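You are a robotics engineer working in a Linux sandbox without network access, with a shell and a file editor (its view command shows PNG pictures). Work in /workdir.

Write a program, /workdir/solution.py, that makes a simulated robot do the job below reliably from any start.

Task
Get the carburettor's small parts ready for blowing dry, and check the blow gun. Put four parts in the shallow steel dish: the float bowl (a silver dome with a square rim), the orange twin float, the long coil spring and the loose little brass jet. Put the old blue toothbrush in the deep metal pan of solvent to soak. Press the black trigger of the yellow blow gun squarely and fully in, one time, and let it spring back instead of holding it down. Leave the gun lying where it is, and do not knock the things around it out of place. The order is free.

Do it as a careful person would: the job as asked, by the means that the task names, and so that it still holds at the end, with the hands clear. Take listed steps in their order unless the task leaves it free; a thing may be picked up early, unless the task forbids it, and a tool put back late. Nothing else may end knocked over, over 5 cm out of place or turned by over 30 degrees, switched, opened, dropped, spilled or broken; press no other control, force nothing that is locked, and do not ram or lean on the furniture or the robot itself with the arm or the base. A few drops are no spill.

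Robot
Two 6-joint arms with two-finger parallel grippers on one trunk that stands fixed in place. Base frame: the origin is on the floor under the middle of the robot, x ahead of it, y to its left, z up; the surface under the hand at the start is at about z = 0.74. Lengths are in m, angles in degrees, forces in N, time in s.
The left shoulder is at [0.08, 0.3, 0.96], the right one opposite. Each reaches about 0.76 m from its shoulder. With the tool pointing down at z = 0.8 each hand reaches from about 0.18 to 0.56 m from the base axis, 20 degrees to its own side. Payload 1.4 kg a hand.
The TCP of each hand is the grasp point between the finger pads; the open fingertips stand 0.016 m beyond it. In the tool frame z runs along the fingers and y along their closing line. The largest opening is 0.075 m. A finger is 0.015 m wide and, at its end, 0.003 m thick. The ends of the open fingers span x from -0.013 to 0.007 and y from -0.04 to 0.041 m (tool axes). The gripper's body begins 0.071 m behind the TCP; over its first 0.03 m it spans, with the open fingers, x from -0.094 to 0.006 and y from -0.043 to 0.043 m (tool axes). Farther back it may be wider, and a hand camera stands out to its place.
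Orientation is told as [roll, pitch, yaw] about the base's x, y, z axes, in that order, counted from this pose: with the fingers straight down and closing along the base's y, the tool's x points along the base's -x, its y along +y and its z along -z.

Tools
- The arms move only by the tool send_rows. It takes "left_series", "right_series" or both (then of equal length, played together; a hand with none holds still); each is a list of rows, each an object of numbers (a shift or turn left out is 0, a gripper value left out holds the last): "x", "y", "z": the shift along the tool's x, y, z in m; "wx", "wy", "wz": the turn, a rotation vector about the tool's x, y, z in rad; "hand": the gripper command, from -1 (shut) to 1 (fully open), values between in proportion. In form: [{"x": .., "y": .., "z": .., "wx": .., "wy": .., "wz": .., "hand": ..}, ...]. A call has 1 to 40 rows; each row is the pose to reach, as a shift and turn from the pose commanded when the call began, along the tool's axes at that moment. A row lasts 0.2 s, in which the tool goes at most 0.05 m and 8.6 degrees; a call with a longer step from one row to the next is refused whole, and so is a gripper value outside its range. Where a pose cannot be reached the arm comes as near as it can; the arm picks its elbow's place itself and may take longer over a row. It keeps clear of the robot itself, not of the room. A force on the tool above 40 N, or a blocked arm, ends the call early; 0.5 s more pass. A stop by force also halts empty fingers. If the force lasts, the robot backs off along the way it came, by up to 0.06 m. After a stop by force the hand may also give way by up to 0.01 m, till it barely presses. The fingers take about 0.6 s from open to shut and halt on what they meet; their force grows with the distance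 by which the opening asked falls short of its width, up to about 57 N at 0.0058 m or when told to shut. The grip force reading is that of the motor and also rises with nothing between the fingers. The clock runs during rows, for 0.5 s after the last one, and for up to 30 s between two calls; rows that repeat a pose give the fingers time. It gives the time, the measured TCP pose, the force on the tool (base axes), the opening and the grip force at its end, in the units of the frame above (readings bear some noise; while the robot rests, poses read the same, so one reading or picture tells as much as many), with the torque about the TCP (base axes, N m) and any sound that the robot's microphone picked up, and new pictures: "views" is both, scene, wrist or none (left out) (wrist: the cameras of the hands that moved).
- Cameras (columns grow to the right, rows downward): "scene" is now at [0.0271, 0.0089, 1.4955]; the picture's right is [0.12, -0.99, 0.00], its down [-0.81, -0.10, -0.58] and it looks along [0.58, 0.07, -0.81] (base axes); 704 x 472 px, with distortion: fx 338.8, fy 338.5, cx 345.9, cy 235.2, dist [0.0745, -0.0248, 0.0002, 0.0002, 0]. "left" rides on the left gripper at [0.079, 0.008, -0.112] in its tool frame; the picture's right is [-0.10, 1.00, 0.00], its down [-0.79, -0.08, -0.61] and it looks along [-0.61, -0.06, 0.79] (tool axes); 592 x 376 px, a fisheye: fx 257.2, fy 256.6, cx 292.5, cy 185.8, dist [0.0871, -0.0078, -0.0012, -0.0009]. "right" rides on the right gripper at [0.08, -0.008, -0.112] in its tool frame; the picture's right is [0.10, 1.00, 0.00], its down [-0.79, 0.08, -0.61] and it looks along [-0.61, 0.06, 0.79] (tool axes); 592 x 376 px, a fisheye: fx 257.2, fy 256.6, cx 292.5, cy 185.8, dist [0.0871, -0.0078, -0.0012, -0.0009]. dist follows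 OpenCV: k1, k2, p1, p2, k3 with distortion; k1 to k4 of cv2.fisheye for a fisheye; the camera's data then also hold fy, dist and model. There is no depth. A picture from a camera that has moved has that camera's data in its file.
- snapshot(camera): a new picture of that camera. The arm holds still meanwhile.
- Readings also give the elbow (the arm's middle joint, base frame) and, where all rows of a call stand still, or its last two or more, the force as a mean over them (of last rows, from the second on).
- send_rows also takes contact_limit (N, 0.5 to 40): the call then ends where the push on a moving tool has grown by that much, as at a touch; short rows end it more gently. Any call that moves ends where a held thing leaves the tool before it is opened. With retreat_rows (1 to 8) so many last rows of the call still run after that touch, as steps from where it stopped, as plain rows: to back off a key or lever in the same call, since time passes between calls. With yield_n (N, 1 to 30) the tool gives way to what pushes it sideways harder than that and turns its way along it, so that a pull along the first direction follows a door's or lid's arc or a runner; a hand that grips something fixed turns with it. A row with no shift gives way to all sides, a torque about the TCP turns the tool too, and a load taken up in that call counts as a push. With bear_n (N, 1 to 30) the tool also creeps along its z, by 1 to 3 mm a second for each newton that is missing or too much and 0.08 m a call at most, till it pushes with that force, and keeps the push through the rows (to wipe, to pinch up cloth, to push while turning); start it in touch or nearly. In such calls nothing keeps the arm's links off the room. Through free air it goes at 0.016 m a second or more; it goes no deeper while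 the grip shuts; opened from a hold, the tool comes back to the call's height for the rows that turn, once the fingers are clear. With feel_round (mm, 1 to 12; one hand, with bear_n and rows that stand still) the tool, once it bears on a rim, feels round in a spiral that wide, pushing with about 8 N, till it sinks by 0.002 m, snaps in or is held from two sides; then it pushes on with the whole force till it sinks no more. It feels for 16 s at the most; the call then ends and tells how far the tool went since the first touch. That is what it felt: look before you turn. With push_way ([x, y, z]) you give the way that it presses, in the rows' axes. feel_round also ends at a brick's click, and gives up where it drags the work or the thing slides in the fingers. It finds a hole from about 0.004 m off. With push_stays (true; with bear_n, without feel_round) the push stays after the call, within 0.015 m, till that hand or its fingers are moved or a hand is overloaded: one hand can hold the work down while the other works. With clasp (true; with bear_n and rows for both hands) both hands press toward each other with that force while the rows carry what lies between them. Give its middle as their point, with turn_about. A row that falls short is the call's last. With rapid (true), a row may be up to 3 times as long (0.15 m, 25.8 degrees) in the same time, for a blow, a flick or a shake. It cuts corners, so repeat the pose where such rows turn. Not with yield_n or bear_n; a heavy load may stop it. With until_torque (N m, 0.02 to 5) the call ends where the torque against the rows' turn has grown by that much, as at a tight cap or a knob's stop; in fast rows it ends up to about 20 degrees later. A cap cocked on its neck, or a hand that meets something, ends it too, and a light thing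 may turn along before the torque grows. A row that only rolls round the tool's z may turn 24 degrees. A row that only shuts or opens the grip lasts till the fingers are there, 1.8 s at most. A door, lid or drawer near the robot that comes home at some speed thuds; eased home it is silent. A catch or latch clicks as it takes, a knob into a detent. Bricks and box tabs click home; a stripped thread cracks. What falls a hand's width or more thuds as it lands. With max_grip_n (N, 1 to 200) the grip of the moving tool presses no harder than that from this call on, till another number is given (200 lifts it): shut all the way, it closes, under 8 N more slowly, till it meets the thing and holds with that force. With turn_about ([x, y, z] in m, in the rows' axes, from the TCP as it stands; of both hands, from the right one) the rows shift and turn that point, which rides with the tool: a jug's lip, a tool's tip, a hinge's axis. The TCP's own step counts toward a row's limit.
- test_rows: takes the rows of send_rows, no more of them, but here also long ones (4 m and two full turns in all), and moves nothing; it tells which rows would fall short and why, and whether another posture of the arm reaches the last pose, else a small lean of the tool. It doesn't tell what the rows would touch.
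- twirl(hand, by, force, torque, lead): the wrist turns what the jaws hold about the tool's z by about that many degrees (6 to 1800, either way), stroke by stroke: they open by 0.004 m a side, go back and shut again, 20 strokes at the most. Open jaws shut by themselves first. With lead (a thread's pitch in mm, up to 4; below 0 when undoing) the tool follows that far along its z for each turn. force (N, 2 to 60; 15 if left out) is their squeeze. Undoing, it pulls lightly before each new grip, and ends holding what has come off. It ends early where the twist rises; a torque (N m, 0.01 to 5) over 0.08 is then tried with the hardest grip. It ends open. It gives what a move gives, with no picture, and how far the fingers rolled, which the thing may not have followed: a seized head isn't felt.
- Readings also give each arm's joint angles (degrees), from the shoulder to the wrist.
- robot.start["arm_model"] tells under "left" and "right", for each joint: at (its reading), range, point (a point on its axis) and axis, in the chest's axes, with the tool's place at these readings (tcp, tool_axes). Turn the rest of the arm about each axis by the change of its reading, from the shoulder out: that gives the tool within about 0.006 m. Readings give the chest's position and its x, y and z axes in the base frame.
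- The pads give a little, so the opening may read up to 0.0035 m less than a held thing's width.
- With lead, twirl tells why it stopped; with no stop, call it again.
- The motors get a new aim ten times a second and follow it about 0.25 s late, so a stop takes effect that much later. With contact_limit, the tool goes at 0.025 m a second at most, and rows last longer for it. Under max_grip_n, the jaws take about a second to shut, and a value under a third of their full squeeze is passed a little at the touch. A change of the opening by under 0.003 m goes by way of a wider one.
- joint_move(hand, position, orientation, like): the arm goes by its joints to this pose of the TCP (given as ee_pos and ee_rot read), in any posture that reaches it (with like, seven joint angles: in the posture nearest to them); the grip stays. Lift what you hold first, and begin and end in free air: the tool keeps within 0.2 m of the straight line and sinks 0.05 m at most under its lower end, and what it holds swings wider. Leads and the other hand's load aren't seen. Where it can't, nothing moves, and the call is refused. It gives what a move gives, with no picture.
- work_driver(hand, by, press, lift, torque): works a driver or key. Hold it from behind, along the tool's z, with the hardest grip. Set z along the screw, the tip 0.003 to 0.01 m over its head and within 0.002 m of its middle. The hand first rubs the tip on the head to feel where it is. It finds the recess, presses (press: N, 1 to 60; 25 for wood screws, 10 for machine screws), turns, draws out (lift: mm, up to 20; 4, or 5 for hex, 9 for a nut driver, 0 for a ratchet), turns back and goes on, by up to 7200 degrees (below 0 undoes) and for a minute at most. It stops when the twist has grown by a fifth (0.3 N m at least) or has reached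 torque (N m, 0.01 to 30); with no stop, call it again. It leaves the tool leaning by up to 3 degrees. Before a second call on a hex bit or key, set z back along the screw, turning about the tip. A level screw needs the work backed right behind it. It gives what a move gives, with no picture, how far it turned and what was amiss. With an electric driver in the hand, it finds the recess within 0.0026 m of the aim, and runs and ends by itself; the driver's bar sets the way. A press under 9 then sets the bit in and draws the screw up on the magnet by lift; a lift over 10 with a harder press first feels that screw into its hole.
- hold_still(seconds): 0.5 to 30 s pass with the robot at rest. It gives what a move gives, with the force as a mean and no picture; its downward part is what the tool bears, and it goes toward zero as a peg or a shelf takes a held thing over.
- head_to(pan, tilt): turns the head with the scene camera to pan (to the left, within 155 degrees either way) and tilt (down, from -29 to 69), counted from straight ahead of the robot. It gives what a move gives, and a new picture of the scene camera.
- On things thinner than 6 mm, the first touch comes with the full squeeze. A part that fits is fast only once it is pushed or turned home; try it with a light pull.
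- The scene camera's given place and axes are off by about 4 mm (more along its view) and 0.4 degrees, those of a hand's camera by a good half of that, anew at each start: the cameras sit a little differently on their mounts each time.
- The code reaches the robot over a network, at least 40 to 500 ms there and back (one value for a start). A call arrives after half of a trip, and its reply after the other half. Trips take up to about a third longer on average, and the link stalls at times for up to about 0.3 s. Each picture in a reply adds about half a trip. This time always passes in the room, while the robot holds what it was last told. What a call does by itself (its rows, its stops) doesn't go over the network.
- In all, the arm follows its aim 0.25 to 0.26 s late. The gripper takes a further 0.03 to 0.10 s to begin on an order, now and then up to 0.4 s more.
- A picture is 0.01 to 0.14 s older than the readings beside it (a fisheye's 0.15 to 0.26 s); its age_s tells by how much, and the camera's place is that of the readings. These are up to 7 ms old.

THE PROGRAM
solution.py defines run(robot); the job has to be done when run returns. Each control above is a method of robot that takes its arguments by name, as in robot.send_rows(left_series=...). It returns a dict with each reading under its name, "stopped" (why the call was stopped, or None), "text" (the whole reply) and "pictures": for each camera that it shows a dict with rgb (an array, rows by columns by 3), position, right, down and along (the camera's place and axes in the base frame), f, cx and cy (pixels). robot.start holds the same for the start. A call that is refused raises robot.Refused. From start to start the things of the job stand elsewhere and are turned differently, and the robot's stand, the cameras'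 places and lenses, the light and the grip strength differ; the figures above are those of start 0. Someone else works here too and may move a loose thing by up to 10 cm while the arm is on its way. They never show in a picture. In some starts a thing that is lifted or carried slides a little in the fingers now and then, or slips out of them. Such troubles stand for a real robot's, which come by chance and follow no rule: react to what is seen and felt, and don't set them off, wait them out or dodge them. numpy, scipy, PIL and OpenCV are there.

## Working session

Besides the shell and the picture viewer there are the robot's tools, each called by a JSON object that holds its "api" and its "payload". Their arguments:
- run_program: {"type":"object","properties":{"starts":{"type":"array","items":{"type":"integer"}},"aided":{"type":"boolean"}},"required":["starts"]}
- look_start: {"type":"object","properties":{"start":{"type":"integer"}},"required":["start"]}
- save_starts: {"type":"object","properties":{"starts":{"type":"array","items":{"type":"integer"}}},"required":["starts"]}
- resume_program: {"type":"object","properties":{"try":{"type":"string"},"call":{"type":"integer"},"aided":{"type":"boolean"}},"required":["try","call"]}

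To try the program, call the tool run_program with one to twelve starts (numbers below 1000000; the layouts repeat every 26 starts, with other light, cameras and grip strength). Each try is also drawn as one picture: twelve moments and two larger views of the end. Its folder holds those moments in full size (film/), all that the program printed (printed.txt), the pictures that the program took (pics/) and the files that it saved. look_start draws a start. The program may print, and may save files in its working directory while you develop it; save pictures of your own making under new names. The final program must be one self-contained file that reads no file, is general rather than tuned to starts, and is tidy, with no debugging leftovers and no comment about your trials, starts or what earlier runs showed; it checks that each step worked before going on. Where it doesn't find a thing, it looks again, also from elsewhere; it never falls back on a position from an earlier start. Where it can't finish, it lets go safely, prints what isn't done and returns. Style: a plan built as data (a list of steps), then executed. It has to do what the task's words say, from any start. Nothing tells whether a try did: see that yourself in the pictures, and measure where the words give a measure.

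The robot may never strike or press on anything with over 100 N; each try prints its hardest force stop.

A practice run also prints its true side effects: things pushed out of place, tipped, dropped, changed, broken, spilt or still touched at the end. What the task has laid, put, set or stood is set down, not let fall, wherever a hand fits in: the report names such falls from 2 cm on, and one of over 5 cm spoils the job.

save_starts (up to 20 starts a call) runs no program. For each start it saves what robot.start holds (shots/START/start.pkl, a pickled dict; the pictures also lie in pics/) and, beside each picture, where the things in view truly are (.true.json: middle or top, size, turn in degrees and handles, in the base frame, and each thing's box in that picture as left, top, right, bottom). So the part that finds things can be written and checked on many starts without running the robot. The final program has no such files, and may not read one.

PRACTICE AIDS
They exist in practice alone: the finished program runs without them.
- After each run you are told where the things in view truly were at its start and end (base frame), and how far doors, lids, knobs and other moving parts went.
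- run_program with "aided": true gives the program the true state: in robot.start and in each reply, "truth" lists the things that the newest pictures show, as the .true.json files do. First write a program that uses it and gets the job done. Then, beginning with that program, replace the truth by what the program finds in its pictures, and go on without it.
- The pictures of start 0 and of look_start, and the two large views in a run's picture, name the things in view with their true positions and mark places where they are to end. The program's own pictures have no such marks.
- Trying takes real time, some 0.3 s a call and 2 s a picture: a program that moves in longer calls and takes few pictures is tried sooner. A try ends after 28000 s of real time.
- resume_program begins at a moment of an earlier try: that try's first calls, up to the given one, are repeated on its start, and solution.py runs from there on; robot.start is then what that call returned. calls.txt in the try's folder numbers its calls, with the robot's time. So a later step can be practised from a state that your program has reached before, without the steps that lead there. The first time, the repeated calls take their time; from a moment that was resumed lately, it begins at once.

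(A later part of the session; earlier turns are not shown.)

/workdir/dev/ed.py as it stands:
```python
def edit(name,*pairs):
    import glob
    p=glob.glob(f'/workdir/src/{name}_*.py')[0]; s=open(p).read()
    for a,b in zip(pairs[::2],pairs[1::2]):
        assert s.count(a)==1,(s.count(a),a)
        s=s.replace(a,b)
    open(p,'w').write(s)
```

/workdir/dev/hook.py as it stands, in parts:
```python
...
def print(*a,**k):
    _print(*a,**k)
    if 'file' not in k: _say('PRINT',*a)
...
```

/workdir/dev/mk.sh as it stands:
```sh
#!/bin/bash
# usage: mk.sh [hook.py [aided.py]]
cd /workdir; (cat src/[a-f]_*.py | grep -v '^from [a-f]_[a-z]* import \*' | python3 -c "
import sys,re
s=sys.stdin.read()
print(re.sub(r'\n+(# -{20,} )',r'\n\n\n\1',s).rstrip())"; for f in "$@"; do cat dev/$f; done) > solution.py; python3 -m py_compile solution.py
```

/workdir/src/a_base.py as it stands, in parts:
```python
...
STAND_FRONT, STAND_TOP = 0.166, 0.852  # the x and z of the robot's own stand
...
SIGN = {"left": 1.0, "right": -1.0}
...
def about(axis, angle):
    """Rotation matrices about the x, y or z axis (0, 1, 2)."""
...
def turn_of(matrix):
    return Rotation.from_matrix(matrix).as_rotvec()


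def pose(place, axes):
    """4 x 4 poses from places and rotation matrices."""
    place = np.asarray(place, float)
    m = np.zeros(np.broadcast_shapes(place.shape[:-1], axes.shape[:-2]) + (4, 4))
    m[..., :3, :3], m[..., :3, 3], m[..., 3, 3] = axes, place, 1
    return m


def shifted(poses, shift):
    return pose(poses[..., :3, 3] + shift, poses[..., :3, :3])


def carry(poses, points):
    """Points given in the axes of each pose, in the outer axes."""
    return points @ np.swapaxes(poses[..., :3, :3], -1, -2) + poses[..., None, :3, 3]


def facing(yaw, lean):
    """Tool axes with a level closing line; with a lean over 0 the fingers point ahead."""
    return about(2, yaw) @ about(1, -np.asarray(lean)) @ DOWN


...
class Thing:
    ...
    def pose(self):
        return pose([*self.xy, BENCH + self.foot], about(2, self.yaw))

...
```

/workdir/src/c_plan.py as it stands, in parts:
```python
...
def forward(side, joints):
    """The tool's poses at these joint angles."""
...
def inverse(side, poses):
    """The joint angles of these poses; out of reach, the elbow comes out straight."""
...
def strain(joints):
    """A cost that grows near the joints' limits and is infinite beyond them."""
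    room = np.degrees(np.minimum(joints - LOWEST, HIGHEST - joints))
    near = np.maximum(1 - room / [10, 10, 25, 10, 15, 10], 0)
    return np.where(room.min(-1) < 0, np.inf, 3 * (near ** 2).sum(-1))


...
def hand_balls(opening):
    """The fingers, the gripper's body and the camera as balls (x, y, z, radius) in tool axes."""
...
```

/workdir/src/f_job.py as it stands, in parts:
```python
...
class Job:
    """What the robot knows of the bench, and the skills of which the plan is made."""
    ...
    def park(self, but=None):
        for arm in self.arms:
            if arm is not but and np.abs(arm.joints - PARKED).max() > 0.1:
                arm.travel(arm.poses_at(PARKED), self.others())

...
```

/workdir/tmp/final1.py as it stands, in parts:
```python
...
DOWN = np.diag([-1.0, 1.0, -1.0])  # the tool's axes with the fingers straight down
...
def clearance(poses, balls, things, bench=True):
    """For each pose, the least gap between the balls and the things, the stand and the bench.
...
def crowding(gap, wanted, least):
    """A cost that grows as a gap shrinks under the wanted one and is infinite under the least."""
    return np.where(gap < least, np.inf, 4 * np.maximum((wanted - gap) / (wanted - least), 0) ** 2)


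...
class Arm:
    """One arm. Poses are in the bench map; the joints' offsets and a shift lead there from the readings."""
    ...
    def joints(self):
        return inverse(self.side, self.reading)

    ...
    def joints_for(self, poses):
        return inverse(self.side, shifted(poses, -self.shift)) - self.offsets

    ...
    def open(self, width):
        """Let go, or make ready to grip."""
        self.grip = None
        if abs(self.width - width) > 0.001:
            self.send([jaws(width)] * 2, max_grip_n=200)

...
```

{"api": "run_program", "payload": {"starts": [154]}}

```text
start 154: the program ran to its end; ended at 360 s after 146 calls; force stops 0; side effects: none; picture: runs/022_start154/film.png
truly, at the start (base frame, m): float bowl middle [0.32, -0.23, 0.76], turned -90.0 degrees; steel parts dish middle [0.35, -0.08, 0.761], turned -90.0 degrees; twin float middle [0.48, -0.197, 0.749], turned -90.0 degrees; slide spring middle [0.24, -0.16, 0.748], turned 0.0 degrees; main jet middle [0.246, 0.03, 0.743], turned -90.0 degrees; old toothbrush middle [0.5, 0.2, 0.748], turned 0.0 degrees; wash pan middle [0.55, -0.02, 0.791], turned -90.0 degrees; blow gun trigger middle [0.314, 0.138, 0.75], turned to -0.0 degrees (shut 0.0, open 18.0); blow gun middle [0.3, 0.119, 0.75], turned -91.0 degrees; vice jaw middle [0.11, 0.53, 0.81], slid to 0.0 (shut 0.0, open 0.08); sweet wrapper middle [0.433, -0.241, 0.74], its own corners [[0.411, -0.244, 0.74], [0.449, -0.255, 0.74], [0.454, -0.238, 0.74], [0.416, -0.226, 0.74]], 100% lying open; vice screw bar middle [0.035, 0.53, 0.786], turned to 0.0 degrees (shut 0.0, open 200.0); fallen leaf middle [0.155, -0.158, 0.742], turned -125.0 degrees
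truly, at the end (base frame, m): float bowl middle [0.385, -0.073, 0.774], turned 120.0 degrees; steel parts dish middle [0.396, -0.095, 0.761], turned -90.0 degrees; twin float middle [0.398, -0.127, 0.763], turned 121.0 degrees; slide spring middle [0.437, -0.093, 0.762], turned -90.0 degrees; main jet middle [0.36, -0.119, 0.757], turned -150.0 degrees; old toothbrush middle [0.549, -0.024, 0.791], turned 49.0 degrees; wash pan middle [0.55, -0.02, 0.791], turned -90.0 degrees; blow gun trigger middle [0.315, 0.141, 0.75], turned to -0.0 degrees (shut 0.0, open 18.0); vice jaw middle [0.11, 0.53, 0.81], slid to 0.0 (shut 0.0, open 0.08); vice screw bar middle [0.035, 0.53, 0.786], turned to 0.0 degrees (shut 0.0, open 200.0); pebble middle [0.412, -0.253, 0.742], turned -40.0 degrees; blow gun middle [0.3, 0.122, 0.75], turned -91.0 degrees; sweet wrapper middle [0.433, -0.241, 0.74], its own corners [[0.411, -0.244, 0.74], [0.449, -0.255, 0.74], [0.454, -0.238, 0.74], [0.416, -0.226, 0.74]], 100% lying open; fallen leaf middle [0.22, -0.07, 0.742], turned 153.0 degrees
truly, parts that move: blow gun trigger turns from 0 (shut) to 18 (open) degrees: -0 at the start, -0 to -0 on the way, -0 at the end; vice jaw slides from 0 (shut) to 80 (open) mm: 0 at the start, 0 to 0 on the way, 0 at the end; vice screw bar turns from 0 (shut) to 200 (open) degrees: 0 at the start, 0 to 0 on the way, 0 at the end
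While trying to put the float bowl in the dish: the dish is not where it was.
All done.
```

```bash
cd /workdir; cp tmp/final1.py solution.py; sed -n '/STEP put the spring/,$p' runs/022_start154/trace.txt | cut -c1-200; ls runs/021_start154/pics | tail -40; cat runs/021_start154/pics/134_left.json
```

```text
STEP put the spring in the dish
GRIP spring 8.6 right x-1 a-0+0 l-10
GRIP spring 8.6 right x-1 a-0+0 l-10
  105 t275.5 r n11 [0.2386, -0.1589, 0.8091] F[2.7, 1.7, -2.1] w0.0748 0.0  right joints allow a turn about the tool's z of: [90.0, -160.0]
      err [-0.6 -1.6 -1.1]
  look 25 True [ 1.8 -1.7 -1.8] [ 0.  -0.4 -0.3]
FIND spring [ 0.25  -0.157] 0 f0.0 s2.03 [-2.  1.]
  107 t278.0 r n2 [0.2384, -0.1588, 0.8091] F[1.2, -0.2, -0.8] w0.0357 0.0  right joints allow a turn about the tool's z of: [90.0, -160.0]
  108 t279.6 r n5 [0.2349, -0.1548, 0.7803] F[0.4, -0.4, 1.7] w0.0357 0.0  right joints allow a turn about the tool's z of: [90.0, -110.0]
      err [-0.9  0.3 -1.7]
  look 26 True [ 0.5 -0.1  0.8] [ 0.  -0.2  0.1]
FIND spring [ 0.25  -0.157] 0 f0.0 s1.93 [-0. -0.]
  110 t282.0 r n3 [0.2349, -0.1552, 0.7743] F[-0.2, 0.4, 1.6] w0.0357 0.1  right joints allow a turn about the tool's z of: [90.0, -110.0]
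      err [-0.3 -0.2  0. ]
  111 t283.4 r n4 [0.2348, -0.1551, 0.7624] F[-1.3, -0.7, 1.2] w0.0357 0.1  right joints allow a turn about the tool's z of: [90.0, -110.0]
      err [-0.4 -0.1  0. ]
  112 t284.6 r n3 [0.2359, -0.155, 0.7569] F[-2.6, -0.3, 1.2] w0.0357 0.0  right joints allow a turn about the tool's z of: [90.0, -120.0]
      err [0.7 0.1 0.5]
  113 t286.9 r n3 [0.2379, -0.1544, 0.7561] F[-0.4, 1.2, 0.5] w0.0146 19.8  right joints allow a turn about the tool's z of: [90.0, -120.0]
  114 t288.7 r n6 [0.2402, -0.1535, 0.7976] F[0.3, 1.9, -2.1] w0.0146 19.6  right joints allow a turn about the tool's z of: [90.0, -160.0]
      err [2.1 0.8 1.7]
  115 t296.0 r n33 [0.4331, -0.0867, 0.8227] F[-4.8, -0.4, 0.9] w0.0146 19.8  right joints allow a turn about the tool's z of: [0.0, -240.0]
      err [-1.3 -0.5 -1.4]
  look 27 True [-3.2  1.8 -0.5] [-0.2  0.5  0.3]
FIND dish [ 0.408 -0.09 ] -0 f0.0 s1.39 [ 1. -2.]
  117 t298.7 r n4 [0.4392, -0.0904, 0.8018] F[-0.4, -0.3, 0.8] w0.0146 19.7  right joints allow a turn about the tool's z of: [0.0, -230.0]
      err [ 0.3 -0.2  0. ]
  118 t299.9 r n3 [0.4394, -0.0897, 0.7903] F[0.9, 0.2, 1.5] w0.0146 20.2  right joints allow a turn about the tool's z of: [0.0, -240.0]
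      err [ 0.5  0.5 -0.5]
  119 t301.1 r n3 [0.4382, -0.0914, 0.7791] F[-0.5, -0.3, 1.5] w0.0146 19.9  right joints allow a turn about the tool's z of: [0.0, -230.0]
      err [-0.7 -1.2 -0.7]
  120 t302.2 r n2 [0.4379, -0.0918, 0.7784] F[-2.4, 1.0, 1.3] w0.0225 0.1  right joints allow a turn about the tool's z of: [0.0, -230.0]
  121 t304.2 r n7 [0.4385, -0.0897, 0.8259] F[0.2, 0.6, -2.5] w0.0225 0.1  right joints allow a turn about the tool's z of: [0.0, -240.0]
      err [-0.4  0.5  1.2]
  122 t309.6 r n24 [0.4038, -0.0876, 0.8874] F[-3.1, -2.8, -1.3] w0.0225 0.0  right joints allow a turn about the tool's z of: [100.0, -140.0]
      err [-1.8  0.9 -1.7]
  123 t311.4 r n2 [0.4043, -0.0879, 0.8873] F[1.6, 2.1, -0.1] w0.0748 0.2  right joints allow a turn about the tool's z of: [100.0, -140.0]
  look 28 True [ 2.3 -0.5 -0.7] [ 0.1  0.1 -0.2]
FIND spring [ 0.447 -0.089] -89 f0.014 s1.26 [-1.  0.]
END True cpu 14
STEP put the jet in the dish
GRIP jet 4.8 right x-9 a-0+0 l-10
GRIP jet 4.8 right x-9 a-0+0 l-10
  125 t320.8 r n13 [0.2326, 0.0353, 0.8058] F[1.1, 1.5, 0.7] w0.0748 0.0  right joints allow a turn about the tool's z of: [60.0, -110.0]
      err [-0.5  0.3 -3.7]
  look 29 True [ 3.  -2.9 -2.7] [-0.5 -0.5 -0.2]
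FIND jet [0.253 0.034] -0 f0.0 s1.80 [-1. -0.]
  127 t323.3 r n2 [0.2324, 0.0355, 0.8057] F[-0.4, 0.9, 1.1] w0.0258 0.0  right joints allow a turn about the tool's z of: [60.0, -180.0]
  128 t324.6 r n4 [0.2294, 0.0386, 0.7832] F[-2.9, -4.7, 2.9] w0.0258 0.0  right joints allow a turn about the tool's z of: [60.0, -110.0]
      err [-0.1  0.9  1.1]
  look 30 True [ 1.6 -0.3  0. ] [ 0.1  0.  -0.2]
FIND jet [0.254 0.034] -0 f0.0 s1.72 [ 0. -0.]
  130 t327.0 r n3 [0.2286, 0.0374, 0.7765] F[0.6, 0.2, 1.8] w0.0258 0.1  right joints allow a turn about the tool's z of: [60.0, -110.0]
      err [ 0.3 -0.7  1.6]
  131 t328.4 r n4 [0.2292, 0.0398, 0.7639] F[0.4, -0.8, 1.3] w0.0258 0.0  right joints allow a turn about the tool's z of: [60.0, -110.0]
      err [0.8 1.6 1.1]
  132 t329.6 r n3 [0.2287, 0.0387, 0.7587] F[-1.5, -2.2, 4.2] w0.0258 0.1  right joints allow a turn about the tool's z of: [60.0, -110.0]
      err [0.2 0.4 2. ]
  133 t331.8 r n3 [0.2287, 0.039, 0.7587] F[-1.1, -3.6, 3.5] w0.006 21.6  right joints allow a turn about the tool's z of: [60.0, -110.0]
  134 t333.5 r n6 [0.2286, 0.0391, 0.8] F[-2.1, -2.8, -1.1] w0.0062 22.0  right joints allow a turn about the tool's z of: [60.0, -180.0]
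      err [0.3 0.6 0.9]
  135 t338.9 r n23 [0.3536, -0.0993, 0.8208] F[0.0, 0.2, 1.2] w0.006 22.2  right joints allow a turn about the tool's z of: [20.0, -220.0]
      err [ 2.5 -0.4  3.2]
  look 31 True [-3.4  2.4  3. ] [ 0.3 -0.2  0.6]
FIND dish [ 0.406 -0.09 ] -0 f0.0 s1.25 [-2. -0.]
  137 t341.3 r n5 [0.3518, -0.102, 0.7879] F[-0.1, 0.3, 2.1] w0.006 21.5  right joints allow a turn about the tool's z of: [20.0, -220.0]
      err [-1.3 -0.8 -3.5]
  138 t342.5 r n3 [0.3517, -0.1007, 0.7791] F[-1.2, -1.8, 1.8] w0.006 22.1  right joints allow a turn about the tool's z of: [20.0, -220.0]
      err [-1.4  0.5 -1.3]
  139 t343.7 r n3 [0.3539, -0.1007, 0.771] F[0.3, -0.2, 3.3] w0.006 21.7  right joints allow a turn about the tool's z of: [20.0, -220.0]
      err [0.8 0.5 1.6]
  140 t344.9 r n2 [0.3537, -0.1008, 0.771] F[0.4, 0.5, 2.0] w0.014 0.0  right joints allow a turn about the tool's z of: [20.0, -220.0]
  141 t346.8 r n7 [0.3535, -0.1012, 0.8168] F[0.9, 0.2, -2.8] w0.014 0.0  right joints allow a turn about the tool's z of: [20.0, -220.0]
      err [0.5 0.1 2.3]
  142 t351.2 r n19 [0.3394, -0.1065, 0.8554] F[-2.7, -3.0, -0.4] w0.014 0.1  right joints allow a turn about the tool's z of: [100.0, -140.0]
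      err [ 0.2 -0.3  0.4]
  143 t353.9 r n2 [0.3402, -0.1076, 0.8557] F[0.5, -1.0, -1.0] w0.0748 0.1  right joints allow a turn about the tool's z of: [100.0, -140.0]
  look 32 True [ 1.3  0.8 -0.7] [ 0.1  0.4 -0.1]
FIND jet [ 0.369 -0.115] -58 f0.014 s1.44 [ 1. -2.]
END True cpu 9
STEP take the hands clear
  145 t360.1 r n19 [0.2293, -0.4258, 1.003] F[2.7, 0.5, 1.1] w0.0748 0.0  right joints allow a turn about the tool's z of: [130.0, -120.0]
      err [-2.5 -1.   1.8]
END True cpu 0
PRINT All done.
109_left.json
109_left.png
113_left.json
113_left.png
124_right.json
124_right.png
130_left.json
130_left.png
134_left.json
134_left.png
145_right.json
145_right.png
151_left.json
151_left.png
154_left.json
154_left.png
167_right.json
167_right.png
173_left.json
173_left.png
176_left.json
176_left.png
185_left.json
185_left.png
193_left.json
193_left.png
197_right.json
197_right.png
200_right.json
200_right.png
212_left.json
212_left.png
217_right.json
217_right.png
220_right.json
220_right.png
227_right.json
227_right.png
236_left.json
236_left.png
{"position": [0.3391, -0.1685, 0.8934], "right": [-0.0226, -0.994, 0.1073], "down": [-0.6516, 0.096, 0.7525], "along": [-0.7583, -0.053, -0.6497], "f": 257.2, "cx": 292.5, "cy": 185.8, "fy": 256.6, "dist": [0.0871, -0.0078, -0.0012, -0.0009], "model": "fisheye", "age_s": 0.196}
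```

View /workdir/runs/021_start154/film/08_282s.png

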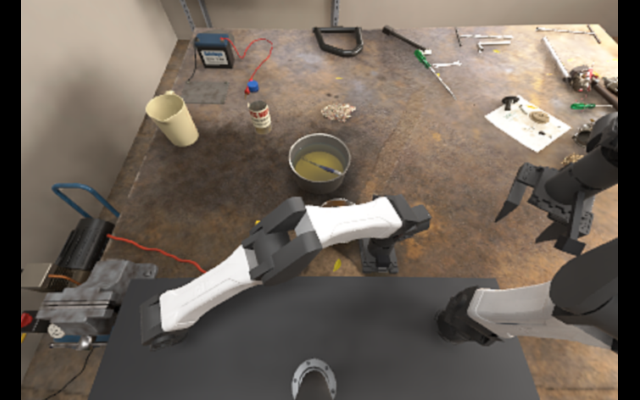

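```bash
cd /workdir; cat > solution.py <<'E'
def run(robot):
    print(robot.start["text"])
    r = robot.test_rows(left_series=[{"z": 0.005}, {"z": 0.01}, {"z": 0.02}, {"z": 0.03}])
    print(r["text"])
E
```

```text
(no output)
```

{"api": "resume_program", "payload": {"try": "021_start154", "call": 112}}

```text
start 154: the program ran to its end; ended at 288 s after 1 calls; force stops 0; side effects: none; picture: runs/023_start154/film.png
truly, at the start (base frame, m): float bowl middle [0.32, -0.23, 0.76], turned -90.0 degrees; steel parts dish middle [0.35, -0.08, 0.761], turned -90.0 degrees; twin float middle [0.48, -0.197, 0.749], turned -90.0 degrees; slide spring middle [0.24, -0.16, 0.748], turned 0.0 degrees; main jet middle [0.246, 0.03, 0.743], turned -90.0 degrees; old toothbrush middle [0.5, 0.2, 0.748], turned 0.0 degrees; wash pan middle [0.55, -0.02, 0.791], turned -90.0 degrees; blow gun trigger middle [0.314, 0.138, 0.75], turned to -0.0 degrees (shut 0.0, open 18.0); blow gun middle [0.3, 0.119, 0.75], turned -91.0 degrees; vice jaw middle [0.11, 0.53, 0.81], slid to 0.0 (shut 0.0, open 0.08); sweet wrapper middle [0.433, -0.241, 0.74], its own corners [[0.411, -0.244, 0.74], [0.449, -0.255, 0.74], [0.454, -0.238, 0.74], [0.416, -0.226, 0.74]], 100% lying open; vice screw bar middle [0.035, 0.53, 0.786], turned to 0.0 degrees (shut 0.0, open 200.0); fallen leaf middle [0.155, -0.158, 0.742], turned -125.0 degrees
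truly, at the end (base frame, m): float bowl middle [0.343, -0.059, 0.774], turned 31.0 degrees; steel parts dish middle [0.35, -0.08, 0.761], turned -90.0 degrees; twin float middle [0.384, -0.096, 0.763], turned 136.0 degrees; slide spring middle [0.24, -0.16, 0.748], turned 0.0 degrees; main jet middle [0.246, 0.03, 0.743], turned -90.0 degrees; old toothbrush middle [0.548, -0.023, 0.791], turned 48.0 degrees; wash pan middle [0.55, -0.02, 0.791], turned -90.0 degrees; blow gun trigger middle [0.315, 0.141, 0.75], turned to -0.0 degrees (shut 0.0, open 18.0); fallen leaf middle [0.155, -0.158, 0.742], turned -125.0 degrees; fallen leaf middle [0.22, -0.07, 0.742], turned 153.0 degrees; pebble middle [0.412, -0.253, 0.742], turned -40.0 degrees; sweet wrapper middle [0.433, -0.241, 0.74], its own corners [[0.411, -0.244, 0.74], [0.449, -0.255, 0.74], [0.454, -0.238, 0.74], [0.416, -0.226, 0.74]], 100% lying open; blow gun middle [0.301, 0.121, 0.75], turned -91.0 degrees
truly, parts that move: blow gun trigger turns from 0 (shut) to 18 (open) degrees: -0 at the start, -0 to -0 on the way, -0 at the end; vice jaw slides from 0 (shut) to 80 (open) mm: 0 at the start, 0 to 0 on the way, 0 at the end; vice screw bar turns from 0 (shut) to 200 (open) degrees: 0 at the start, 0 to 0 on the way, 0 at the end
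clock: 288.1
left_ee_pos: [0.239, -0.1753, 0.8006]
left_ee_rot: [5.0, -12.0, -176.8]
left_ft_force: [-0.1, 0.9, 1.1]
left_ft_torque: [-0.01, 0.04, -0.03]
left_gripper_width: 0.0357
left_gripper_force: 0.0
left_joint angles: [69.8, 57.8, 0.0, 58.5, 62.3, 77.1, -106.3]
left_elbow: [0.144, 0.071, 1.101]
left hand out of reach, approached as far as the arm can: row 1 (row 1: the arm would meet the robot's body; short by 0.017 m and 1.0 degrees)
right_ee_pos: [0.2306, -0.4255, 1.0033]
right_ee_rot: [0.0, -3.6, -35.9]
right_ft_force: [1.5, 0.4, -1.1]
right_ft_torque: [-0.01, -0.02, -0.04]
right_gripper_width: 0.0748
right_gripper_force: 0.1
right_joint angles: [-36.2, -6.7, 0.0, 105.1, 78.0, 90.0, -0.4]
right_elbow: [0.0509, -0.294, 1.222]
left joints allow a turn about the tool's z of: [10.0, -50.0]
chest position: [0.0, -0.0, 0.9601]
chest axes: [[1.0, 0.0, 0.0], [0.0, 1.0, 0.0], [0.0, 0.0, 1.0]]
head pan, tilt: [0.1, 60.0]
left hand would fall short: row 1, 2, 3, 4 (row 1: the arm would meet the robot's body; short by 0.005 m and 0.0 degrees; no clear posture reaches the last pose from here; it does with the tool turned by [-1.0, 15.0, -1.0] degrees about the base axes)
```

```bash
cd /workdir; cat > dev/guard.py <<'E'


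import pickle
def run(robot):
    rng=np.random.default_rng(1); out=[]
    arms={s:Arm.__new__(Arm) for s in SIGN}
    for s,a in arms.items(): a.side=s; a.reply=robot.start
    n=0
    while n<260:
        s=rng.choice(['left','right']); a=arms[s]
        p=pose([rng.uniform(0.19,0.3),rng.uniform(-0.25,0.25),rng.uniform(0.755,0.82)],facing(rng.uniform(-np.pi,np.pi),rng.uniform(-0.55,0.6)))
        j=inverse(s,p)
        if not strain(j)<2: continue
        b=hand_balls(0.075); pts=carry(p,b[:,:3])
        ah,ab=pts[:,0]-STAND_FRONT,pts[:,2]-STAND_TOP
        g=np.hypot(np.maximum(ah,0),np.maximum(ab,0))+np.minimum(np.maximum(ah,ab),0)-b[:,3]
        if not -0.008<g.min()<0.03: continue
        n+=1
        hi=inverse(s,shifted(p,[0.05,0,0.06]))
        path=np.concatenate([forward(s,np.linspace(a.joints,hi,9)[1:]),[shifted(p,[0.025,0,0.03]),p]])
        steps=np.linalg.inv(a.reading)@path
        rows=[dict(zip(("x","y","z","wx","wy","wz"),r)) for r in np.hstack([steps[:,:3,3],turn_of(steps[:,:3,:3])]).tolist()]
        try: t=robot.test_rows(**{s+'_series':rows})['text']
        except robot.Refused as e: t='REF '+str(e)
        out.append((s,p,g.min(),b[g.argmin()],t))
    pickle.dump(out,open('guard.pkl','wb'))
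E
dev/mk.sh guard.py
```

```text
(no output)
```

{"api": "run_program", "payload": {"starts": [154], "aided": true}}

```text
start 154: the program ran to its end; ended at 17 s after 260 calls; force stops 0; side effects: none; picture: runs/024_start154/film.png
truly, at the start (base frame, m): float bowl middle [0.32, -0.23, 0.76], turned -90.0 degrees; steel parts dish middle [0.35, -0.08, 0.761], turned -90.0 degrees; twin float middle [0.48, -0.197, 0.749], turned -90.0 degrees; slide spring middle [0.24, -0.16, 0.748], turned 0.0 degrees; main jet middle [0.246, 0.03, 0.743], turned -90.0 degrees; old toothbrush middle [0.5, 0.2, 0.748], turned 0.0 degrees; wash pan middle [0.55, -0.02, 0.791], turned -90.0 degrees; blow gun trigger middle [0.314, 0.138, 0.75], turned to -0.0 degrees (shut 0.0, open 18.0); blow gun middle [0.3, 0.119, 0.75], turned -91.0 degrees; vice jaw middle [0.11, 0.53, 0.81], slid to 0.0 (shut 0.0, open 0.08); sweet wrapper middle [0.433, -0.241, 0.74], its own corners [[0.411, -0.244, 0.74], [0.449, -0.255, 0.74], [0.454, -0.238, 0.74], [0.416, -0.226, 0.74]], 100% lying open; vice screw bar middle [0.035, 0.53, 0.786], turned to 0.0 degrees (shut 0.0, open 200.0); fallen leaf middle [0.155, -0.158, 0.742], turned -125.0 degrees
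truly, at the end (base frame, m): float bowl middle [0.32, -0.23, 0.76], turned -90.0 degrees; steel parts dish middle [0.35, -0.08, 0.761], turned -90.0 degrees; twin float middle [0.48, -0.197, 0.749], turned -90.0 degrees; slide spring middle [0.24, -0.16, 0.748], turned 0.0 degrees; main jet middle [0.246, 0.03, 0.743], turned -90.0 degrees; old toothbrush middle [0.5, 0.2, 0.748], turned 0.0 degrees; wash pan middle [0.55, -0.02, 0.791], turned -90.0 degrees; blow gun trigger middle [0.314, 0.138, 0.75], turned to -0.0 degrees (shut 0.0, open 18.0); blow gun middle [0.3, 0.119, 0.75], turned -91.0 degrees; vice jaw middle [0.11, 0.53, 0.81], slid to 0.0 (shut 0.0, open 0.08); sweet wrapper middle [0.433, -0.241, 0.74], its own corners [[0.411, -0.244, 0.74], [0.449, -0.255, 0.74], [0.454, -0.238, 0.74], [0.416, -0.226, 0.74]], 100% lying open; vice screw bar middle [0.035, 0.53, 0.786], turned to 0.0 degrees (shut 0.0, open 200.0); fallen leaf middle [0.155, -0.158, 0.742], turned -125.0 degrees
truly, parts that move: blow gun trigger turns from 0 (shut) to 18 (open) degrees: -0 at the start, -0 to -0 on the way, -0 at the end; vice jaw slides from 0 (shut) to 80 (open) mm: 0 at the start, 0 to 0 on the way, 0 at the end; vice screw bar turns from 0 (shut) to 200 (open) degrees: 0 at the start, 0 to 0 on the way, 0 at the end
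```

```bash
cd /workdir; cp tmp/final1.py solution.py; cat > tmp/g.py <<'E'
import pickle,sys,re,numpy as np
sys.path.insert(0,'src')
from c_plan import *
o=pickle.load(open('runs/024_start154/guard.pkl','rb'))
o.sort(key=lambda r:r[2])
for s,p,g,b,t in o[::2]:
    pt=carry(p,b[None,:3])[0]
    m=re.search(r'row ([\d, ]+)\((row \d+): ([^;]*); short by ([\d.]+)',t)
    print(s[0],f'{g*1000:5.1f}',np.round(b*1000).astype(int),np.round((pt[[0,2]]-[STAND_FRONT,STAND_TOP])*1000).astype(int),(m.group(1),m.group(3)[-12:],m.group(4)) if m else t[:30])
axes = Rotation.from_euler("xyz", [5.0, -12.0, -176.8], degrees=True).as_matrix()
p=pose([0.239, -0.1753, 0.8006],axes@DOWN)
for w in (0.036,0.075):
    b=hand_balls(w); pts=carry(p,b[:,:3]); ah,ab=pts[:,0]-STAND_FRONT,pts[:,2]-STAND_TOP
    g=np.hypot(np.maximum(ah,0),np.maximum(ab,0))-b[:,3]; print(g.min(),b[g.argmin()],pts[g.argmin()])
E
python3 tmp/g.py
```

```text
l  -7.8 [-79 -60 -76  19] [11 -2] every row is in reach
r  -7.5 [  86    0 -121   22] [-10  15] ('2, 3, 4, 5, 6, 7, 8, 10 ', 'he shoulder)', '0.011')
r  -7.4 [  86    0 -121   22] [-31  15] ('10 ', "robot's body", '0.01')
r  -7.3 [-73  69 -54   0] [-8 -7] ('10 ', "robot's body", '0.022')
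l  -7.0 [  6 -73 -61   0] [-7 -7] every row is in reach
r  -6.8 [  86    0 -121   22] [-47  15] ('10 ', "robot's body", '0.007')
r  -6.4 [-79  60 -76  19] [9 9] ('10 ', "robot's body", '0.005')
l  -6.2 [  6  61 -40   0] [-7 -6] ('10 ', "robot's body", '0.004')
r  -5.9 [-79  60 -76  19] [ 13 -17] ('8 ', 'he other arm', '0.034')
l  -5.6 [  6 -54 -26   0] [ -6 -10] ('10 ', "robot's body", '0.009')
l  -5.4 [  86    0 -121   22] [-1 17] ('10 ', "robot's body", '0.005')
l  -5.0 [  6  65 -47   0] [-5 -8] every row is in reach
r  -4.7 [-53  57 -33   0] [-6 -5] ('10 ', "robot's body", '0.005')
r  -4.7 [  6  57 -33   0] [-5 -8] ('10 ', "robot's body", '0.007')
r  -4.4 [ -9  60 -76  19] [15 -2] every row is in reach
r  -3.9 [-79  60 -76  19] [15 -9] every row is in reach
r  -3.8 [  6  73 -61   0] [ -4 -32] every row is in reach
l  -3.5 [  6 -40  16   0] [  -3 -108] every row is in reach
r  -2.8 [  6 -73 -61   0] [-3 -7] every row is in reach
l  -2.7 [-66 -65 -47   0] [-3 -3] ('10 ', "robot's body", '0.006')
r  -2.6 [ 6 40 16  0] [  -3 -103] every row is in reach
l  -2.4 [-79 -60 -76  19] [ 17 -13] every row is in reach
r  -2.0 [  86    0 -121   22] [-53  20] every row is in reach
r  -1.7 [  86    0 -121   22] [-7 20] every row is in reach
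l  -1.6 [-79 -60 -76  19] [17  1] every row is in reach
r  -1.3 [  6  65 -47   0] [-2 -1] every row is in reach
l  -1.3 [-79 -60 -76  19] [ 18 -44] every row is in reach
l  -1.1 [-73 -69 -54   0] [-1 -5] every row is in reach
r  -0.9 [-79  60 -76  19] [18 -2] every row is in reach
l  -0.9 [-79 -60 -76  19] [12 14] every row is in reach
l  -0.8 [  86    0 -121   22] [21 -1] every row is in reach
r  -0.7 [  6  57 -33   0] [-2 -1] every row is in reach
r  -0.3 [-59  61 -40   0] [ 0 -7] ('10 ', "robot's body", '0.006')
l  -0.1 [ -9  60 -76  19] [19 -3] every row is in reach
r   0.4 [ 6 40 16  0] [  0 -56] ('4, 5, 6, 7, 8 ', 'he shoulder)', '0.01')
r   0.4 [ -9  60 -76  19] [19  3] every row is in reach
l   0.6 [-59 -61 -40   0] [ 1 -6] every row is in reach
r   0.9 [  6 -40  16   0] [  1 -74] every row is in reach
r   1.3 [  86    0 -121   22] [ 23 -15] ('8, 9, 10 ', 'he other arm', '0.047')
l   1.5 [ 6 40 16  0] [  2 -61] every row is in reach
l   1.7 [  86    0 -121   22] [19 14] every row is in reach
r   1.8 [ -9  60 -76  19] [ 21 -22] every row is in reach
r   1.9 [-79  60 -76  19] [19 10] every row is in reach
r   2.0 [  6  73 -61   0] [  2 -15] ('8, 9, 10 ', 'he other arm', '0.005')
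l   2.4 [  86    0 -121   22] [21 12] every row is in reach
r   2.6 [  86    0 -121   22] [-52  25] every row is in reach
l   2.9 [ -9  60 -76  19] [22 -6] every row is in reach
r   3.1 [  6  73 -61   0] [  3 -37] every row is in reach
r   3.1 [  6 -73 -61   0] [  3 -22] every row is in reach
r   3.2 [  6  69 -54   0] [ 3 -1] every row is in reach
l   3.6 [ 6 40 16  0] [  4 -56] every row is in reach
r   3.8 [  86    0 -121   22] [ 26 -19] every row is in reach
l   3.8 [  86    0 -121   22] [-28  26] every row is in reach
r   4.0 [  6  61 -40   0] [4 2] every row is in reach
l   4.2 [  6  73 -61   0] [  4 -18] every row is in reach
l   4.3 [  6 -40  16   0] [  4 -96] ('2, 3, 4, 5, 6, 7, 8 ', 'he shoulder)', '0.058')
l   4.6 [  6  61 -40   0] [ 5 -1] every row is in reach
r   4.8 [  6 -73 -61   0] [  5 -33] every row is in reach
l   4.9 [  6  73 -61   0] [  5 -34] every row is in reach
r   5.3 [ 6 40 16  0] [  5 -60] every row is in reach
l   5.5 [-79 -60 -76  19] [ 24 -12] every row is in reach
r   5.6 [  6  69 -54   0] [3 5] every row is in reach
l   6.0 [ 6 40 16  0] [  6 -46] every row is in reach
r   6.1 [  6  61 -40   0] [6 0] every row is in reach
l   6.4 [  6  61 -40   0] [5 4] every row is in reach
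r   6.5 [  6  65 -47   0] [3 5] every row is in reach
l   6.8 [  6 -73 -61   0] [  7 -10] every row is in reach
l   7.9 [  86    0 -121   22] [ 9 28] every row is in reach
r   8.0 [  6 -57 -33   0] [ 8 -1] every row is in reach
l   8.3 [  6  73 -61   0] [  8 -15] every row is in reach
l   8.6 [  86    0 -121   22] [ 31 -12] every row is in reach
r   8.7 [-79 -60 -76  19] [ 28 -34] ('8, 9 ', 'he shoulder)', '0.137')
l   8.7 [-79 -60 -76  19] [ 28 -36] every row is in reach
l   8.9 [  86    0 -121   22] [-8 31] every row is in reach
r   9.3 [  6 -73 -61   0] [  9 -15] every row is in reach
l  10.5 [  6  73 -61   0] [10 -6] every row is in reach
r  10.9 [-39  51 -19   0] [10  4] every row is in reach
r  11.1 [-79  60 -76  19] [30 -3] every row is in reach
l  11.8 [ -9 -60 -76  19] [ 31 -18] every row is in reach
l  12.2 [ -9 -60 -76  19] [31 -1] every row is in reach
l  12.5 [  6  61 -40   0] [11  5] every row is in reach
l  12.6 [  6  69 -54   0] [11  5] every row is in reach
r  12.7 [-66  65 -47   0] [12  4] every row is in reach
l  13.0 [-53 -57 -33   0] [13  3] every row is in reach
l  13.2 [  6 -61 -40   0] [12  6] every row is in reach
l  13.4 [  86    0 -121   22] [-1 35] every row is in reach
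l  13.8 [  6 -65 -47   0] [12  7] every row is in reach
l  14.0 [-79  60 -76  19] [ 33 -35] every row is in reach
r  14.1 [  6  73 -61   0] [13  5] every row is in reach
l  14.5 [  6 -73 -61   0] [ 15 -11] every row is in reach
r  14.7 [-79  60 -76  19] [25 23] every row is in reach
l  15.2 [-79 -60 -76  19] [ 34 -58] every row is in reach
l  15.6 [  6 -73 -61   0] [15  4] every row is in reach
l  15.7 [  6 -69 -54   0] [16 -1] every row is in reach
r  16.1 [-66  65 -47   0] [11 11] every row is in reach
r  16.9 [-79  60 -76  19] [18 31] every row is in reach
r  17.2 [  86    0 -121   22] [ 1 39] every row is in reach
l  17.4 [  86    0 -121   22] [39  8] every row is in reach
r  17.9 [  6  73 -61   0] [ 18 -31] every row is in reach
l  18.5 [ -9  60 -76  19] [37  3] every row is in reach
l  18.6 [  86    0 -121   22] [-40  41] every row is in reach
l  19.3 [  86    0 -121   22] [12 40] every row is in reach
r  19.7 [  6 -40  16   0] [  20 -100] every row is in reach
l  20.2 [  86    0 -121   22] [29 31] every row is in reach
r  20.7 [ -9  60 -76  19] [ 40 -17] every row is in reach
l  20.9 [ -9 -60 -76  19] [ 40 -14] every row is in reach
l  21.6 [  86    0 -121   22] [-19  44] every row is in reach
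l  22.3 [-79 -60 -76  19] [38 16] every row is in reach
l  22.3 [-53 -57 -33   0] [18 13] every row is in reach
r  22.6 [  6  73 -61   0] [22  7] every row is in reach
l  23.0 [  86    0 -121   22] [-23  45] every row is in reach
l  23.4 [  6  61 -40   0] [22  7] ('4, 5, 6, 7, 9 ', 'he shoulder)', '0.012')
l  23.6 [  6 -40  16   0] [ 24 -96] every row is in reach
r  23.8 [-73  69 -54   0] [21 11] every row is in reach
r  24.2 [ 6 40 16  0] [ 24 -72] every row is in reach
l  24.6 [  6 -65 -47   0] [21 13] every row is in reach
l  24.8 [  86    0 -121   22] [-2 47] every row is in reach
r  25.0 [  86    0 -121   22] [-25  47] every row is in reach
l  25.6 [  86    0 -121   22] [10 47] every row is in reach
r  26.0 [  6 -69 -54   0] [25  8] every row is in reach
l  26.0 [  6 -40  16   0] [ 26 -59] every row is in reach
r  26.5 [  86    0 -121   22] [17 45] every row is in reach
l  26.8 [  6 -73 -61   0] [24 13] every row is in reach
r  27.8 [  6  73 -61   0] [27  6] every row is in reach
r  28.1 [  86    0 -121   22] [41 29] every row is in reach
r  28.3 [ -9  60 -76  19] [ 47 -13] every row is in reach
l  28.4 [ 6 40 16  0] [ 28 -50] every row is in reach
r  29.2 [  6  61 -40   0] [28  7] every row is in reach
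l  29.5 [  86    0 -121   22] [37 36] every row is in reach
l  29.8 [-73 -69 -54   0] [26 14] every row is in reach
0.01532073544308283 [-0.0725 -0.0496 -0.054   0.    ] [ 0.17544363 -0.12465117  0.86406411]
0.013126267121439538 [-0.0725 -0.0691 -0.054   0.    ] [ 0.17400645 -0.10527539  0.86240172]
```

```bash
cd /workdir; cat > dev/guard.py <<'E'


import pickle
def run(robot):
    rng=np.random.default_rng(2); out=[]
    job=Job(robot); job.park()
    for a in job.arms: a.open(0.036)
    n=0
    while n<400:
        a=job.arms[n%2]; s=a.side
        across=n%4<2
        y=-SIGN[s]*rng.uniform(0.08,0.22) if across else SIGN[s]*rng.uniform(-0.08,0.1)
        p=pose([rng.uniform(0.19,0.3),y,rng.uniform(0.755,0.82)],about(0,rng.uniform(-0.09,0.09))@facing(np.pi+rng.uniform(-1.2,1.2) if n%8<6 else rng.uniform(-3,3),rng.uniform(-0.55,0.6)))
        j=inverse(s,p)
        if not strain(j)<4: continue
        b=hand_balls(0.036); pts=carry(p,b[:,:3])
        ah,ab=pts[:,0]-STAND_FRONT,pts[:,2]-STAND_TOP
        g=np.hypot(np.maximum(ah,0),np.maximum(ab,0))+np.minimum(np.maximum(ah,ab),0)-b[:,3]
        if not -0.002<g.min()<0.035: continue
        n+=1
        hi=inverse(s,shifted(p,[0.02,0,0.03]))
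        path=np.concatenate([forward(s,np.linspace(a.joints,hi,9)[1:]),[shifted(p,[0.01,0,0.015]),p]])
        steps=np.linalg.inv(a.command)@path
        rows=[dict(zip(("x","y","z","wx","wy","wz"),r)) for r in np.hstack([steps[:,:3,3],turn_of(steps[:,:3,:3])]).tolist()]
        try: t=robot.test_rows(**{s+'_series':rows})['text']
        except robot.Refused as e: t='REF '+str(e)
        out.append((s,p,g.min(),b[g.argmin()],t))
    pickle.dump(out,open('guard.pkl','wb'))
E
dev/mk.sh guard.py
```

```text
(no output)
```

{"api": "run_program", "payload": {"starts": [154], "aided": true}}

```text
start 154: the program ran to its end; ended at 34 s after 404 calls; force stops 0; side effects: none; picture: runs/025_start154/film.png
truly, at the start (base frame, m): float bowl middle [0.32, -0.23, 0.76], turned -90.0 degrees; steel parts dish middle [0.35, -0.08, 0.761], turned -90.0 degrees; twin float middle [0.48, -0.197, 0.749], turned -90.0 degrees; slide spring middle [0.24, -0.16, 0.748], turned 0.0 degrees; main jet middle [0.246, 0.03, 0.743], turned -90.0 degrees; old toothbrush middle [0.5, 0.2, 0.748], turned 0.0 degrees; wash pan middle [0.55, -0.02, 0.791], turned -90.0 degrees; blow gun trigger middle [0.314, 0.138, 0.75], turned to -0.0 degrees (shut 0.0, open 18.0); blow gun middle [0.3, 0.119, 0.75], turned -91.0 degrees; vice jaw middle [0.11, 0.53, 0.81], slid to 0.0 (shut 0.0, open 0.08); sweet wrapper middle [0.433, -0.241, 0.74], its own corners [[0.411, -0.244, 0.74], [0.449, -0.255, 0.74], [0.454, -0.238, 0.74], [0.416, -0.226, 0.74]], 100% lying open; vice screw bar middle [0.035, 0.53, 0.786], turned to 0.0 degrees (shut 0.0, open 200.0); fallen leaf middle [0.155, -0.158, 0.742], turned -125.0 degrees
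truly, at the end (base frame, m): float bowl middle [0.32, -0.23, 0.76], turned -90.0 degrees; steel parts dish middle [0.35, -0.08, 0.761], turned -90.0 degrees; twin float middle [0.48, -0.197, 0.749], turned -90.0 degrees; slide spring middle [0.24, -0.16, 0.748], turned 0.0 degrees; main jet middle [0.246, 0.03, 0.743], turned -90.0 degrees; old toothbrush middle [0.5, 0.2, 0.748], turned 0.0 degrees; wash pan middle [0.55, -0.02, 0.791], turned -90.0 degrees; blow gun trigger middle [0.314, 0.138, 0.75], turned to -0.0 degrees (shut 0.0, open 18.0); vice jaw middle [0.11, 0.53, 0.81], slid to 0.0 (shut 0.0, open 0.08); vice screw bar middle [0.035, 0.53, 0.786], turned to 0.0 degrees (shut 0.0, open 200.0); pebble middle [0.412, -0.253, 0.742], turned -40.0 degrees; blow gun middle [0.3, 0.119, 0.75], turned -91.0 degrees; sweet wrapper middle [0.433, -0.241, 0.74], its own corners [[0.411, -0.244, 0.74], [0.449, -0.255, 0.74], [0.454, -0.238, 0.74], [0.416, -0.226, 0.74]], 100% lying open; fallen leaf middle [0.155, -0.158, 0.742], turned -125.0 degrees; fallen leaf middle [0.22, -0.07, 0.742], turned 153.0 degrees
truly, parts that move: blow gun trigger turns from 0 (shut) to 18 (open) degrees: -0 at the start, -0 to -0 on the way, -0 at the end; vice jaw slides from 0 (shut) to 80 (open) mm: 0 at the start, 0 to 0 on the way, 0 at the end; vice screw bar turns from 0 (shut) to 200 (open) degrees: 0 at the start, 0 to 0 on the way, 0 at the end
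```

```bash
cd /workdir; cp tmp/final1.py solution.py; cat > tmp/g.py <<'E'
import pickle,sys,re,numpy as np
sys.path.insert(0,'src')
from c_plan import *
o=pickle.load(open('runs/025_start154/guard.pkl','rb'))
o.sort(key=lambda r:r[2])
print(sum('body' in r[4] for r in o),len(o))
for s,p,g,b,t in o:
    if 'body' not in t: continue
    pt=carry(p,b[None,:3])[0]
    m=re.search(r'row ([\d, ]+)\((row \d+): ([^;]*); short by ([\d.]+)',t)
    print(s[0],f'{g*1000:5.1f}',np.round(b*1000).astype(int),np.round((pt[[0,2]]-[STAND_FRONT,STAND_TOP])*1000).astype(int),np.degrees(inverse(s,p)).round()[:3],(m.group(1),m.group(3)[-12:],m.group(4)) if m else t[:30])
print('free with largest heading',sorted([tuple(np.degrees(inverse(r[0],r[1])).round()[:2].tolist()) for r in o if 'every' in r[4]])[-12:])
E
python3 tmp/g.py
```

```text
7 400
r  -1.7 [-53  38 -33   0] [-4 -2] [ 63.  23. 117.] ('10 ', "robot's body", '0.003')
l  -1.3 [-59 -42 -40   0] [-1 -8] [72. 52. 69.] ('10 ', "robot's body", '0.009')
l  -1.1 [-59 -42 -40   0] [-2 -1] [ 59.  17. 127.] ('10 ', "robot's body", '0.005')
l  -0.8 [-73 -50 -54   0] [-7 -1] [ 63.  31. 110.] ('10 ', "robot's body", '0.011')
r  -0.6 [-59  42 -40   0] [-1 -5] [ 61.  25. 118.] ('10 ', "robot's body", '0.005')
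r   0.4 [-73  50 -54   0] [0 0] [70. 52. 70.] ('10 ', "robot's body", '0.009')
l   1.1 [-66 -46 -47   0] [ 1 -7] [ 57.  27. 120.] ('10 ', "robot's body", '0.006')
free with largest heading [(70.0, 50.0), (70.0, 62.0), (70.0, 69.0), (70.0, 70.0), (70.0, 71.0), (70.0, 72.0), (71.0, 53.0), (71.0, 59.0), (71.0, 70.0), (72.0, 64.0), (72.0, 72.0), (73.0, 67.0)]
```

```bash
cd /workdir/dev; python3 - <<'E'
from ed import edit
edit('c',
'''    costs = strain(arm.joints_for(ways)).max(-1)
    able = np.isfinite(costs)
    if able.any():
        gap = clearance(ways[able], hand_balls(opening), others, bench=False).min(-1)
        costs[able] += 1.5 * crowding(gap, 0.018, -0.003) + 3 * crowding(gap, 0.003, -0.003)
''',
'''    joints = arm.joints_for(ways)
    costs = strain(joints).max(-1)
    able = np.isfinite(costs)
    if able.any():
        gap = clearance(ways[able], hand_balls(opening), others, bench=False).min(-1)
        costs[able] += 1.5 * crowding(gap, 0.018, -0.003) + 3 * crowding(gap, 0.003, -0.003)
        # The robot keeps clear of its stand by its own readings, wherever the hand truly is.
        gap = clearance(forward(arm.side, joints[able, 0]), hand_balls(opening), [], bench=False)
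        costs[able] += 1500 * np.maximum(0.006 - gap, 0)
''')
edit('d','the fingers have come down on something','the fingers were held up on their way down')
E
cd ..; dev/mk.sh hook.py; diff <(head -1370 solution.py) tmp/final1.py | head -30
```

```text
513,514c513
<     joints = arm.joints_for(ways)
<     costs = strain(joints).max(-1)
---
>     costs = strain(arm.joints_for(ways)).max(-1)
519,521d517
<         # The robot keeps clear of its stand by its own readings, wherever the hand truly is.
<         gap = clearance(forward(arm.side, joints[able, 0]), hand_balls(opening), [], bench=False)
<         costs[able] += 1500 * np.maximum(0.006 - gap, 0)
778c774
<             raise Trouble("the fingers were held up on their way down")
---
>             raise Trouble("the fingers have come down on something")
1370d1365
< 
```

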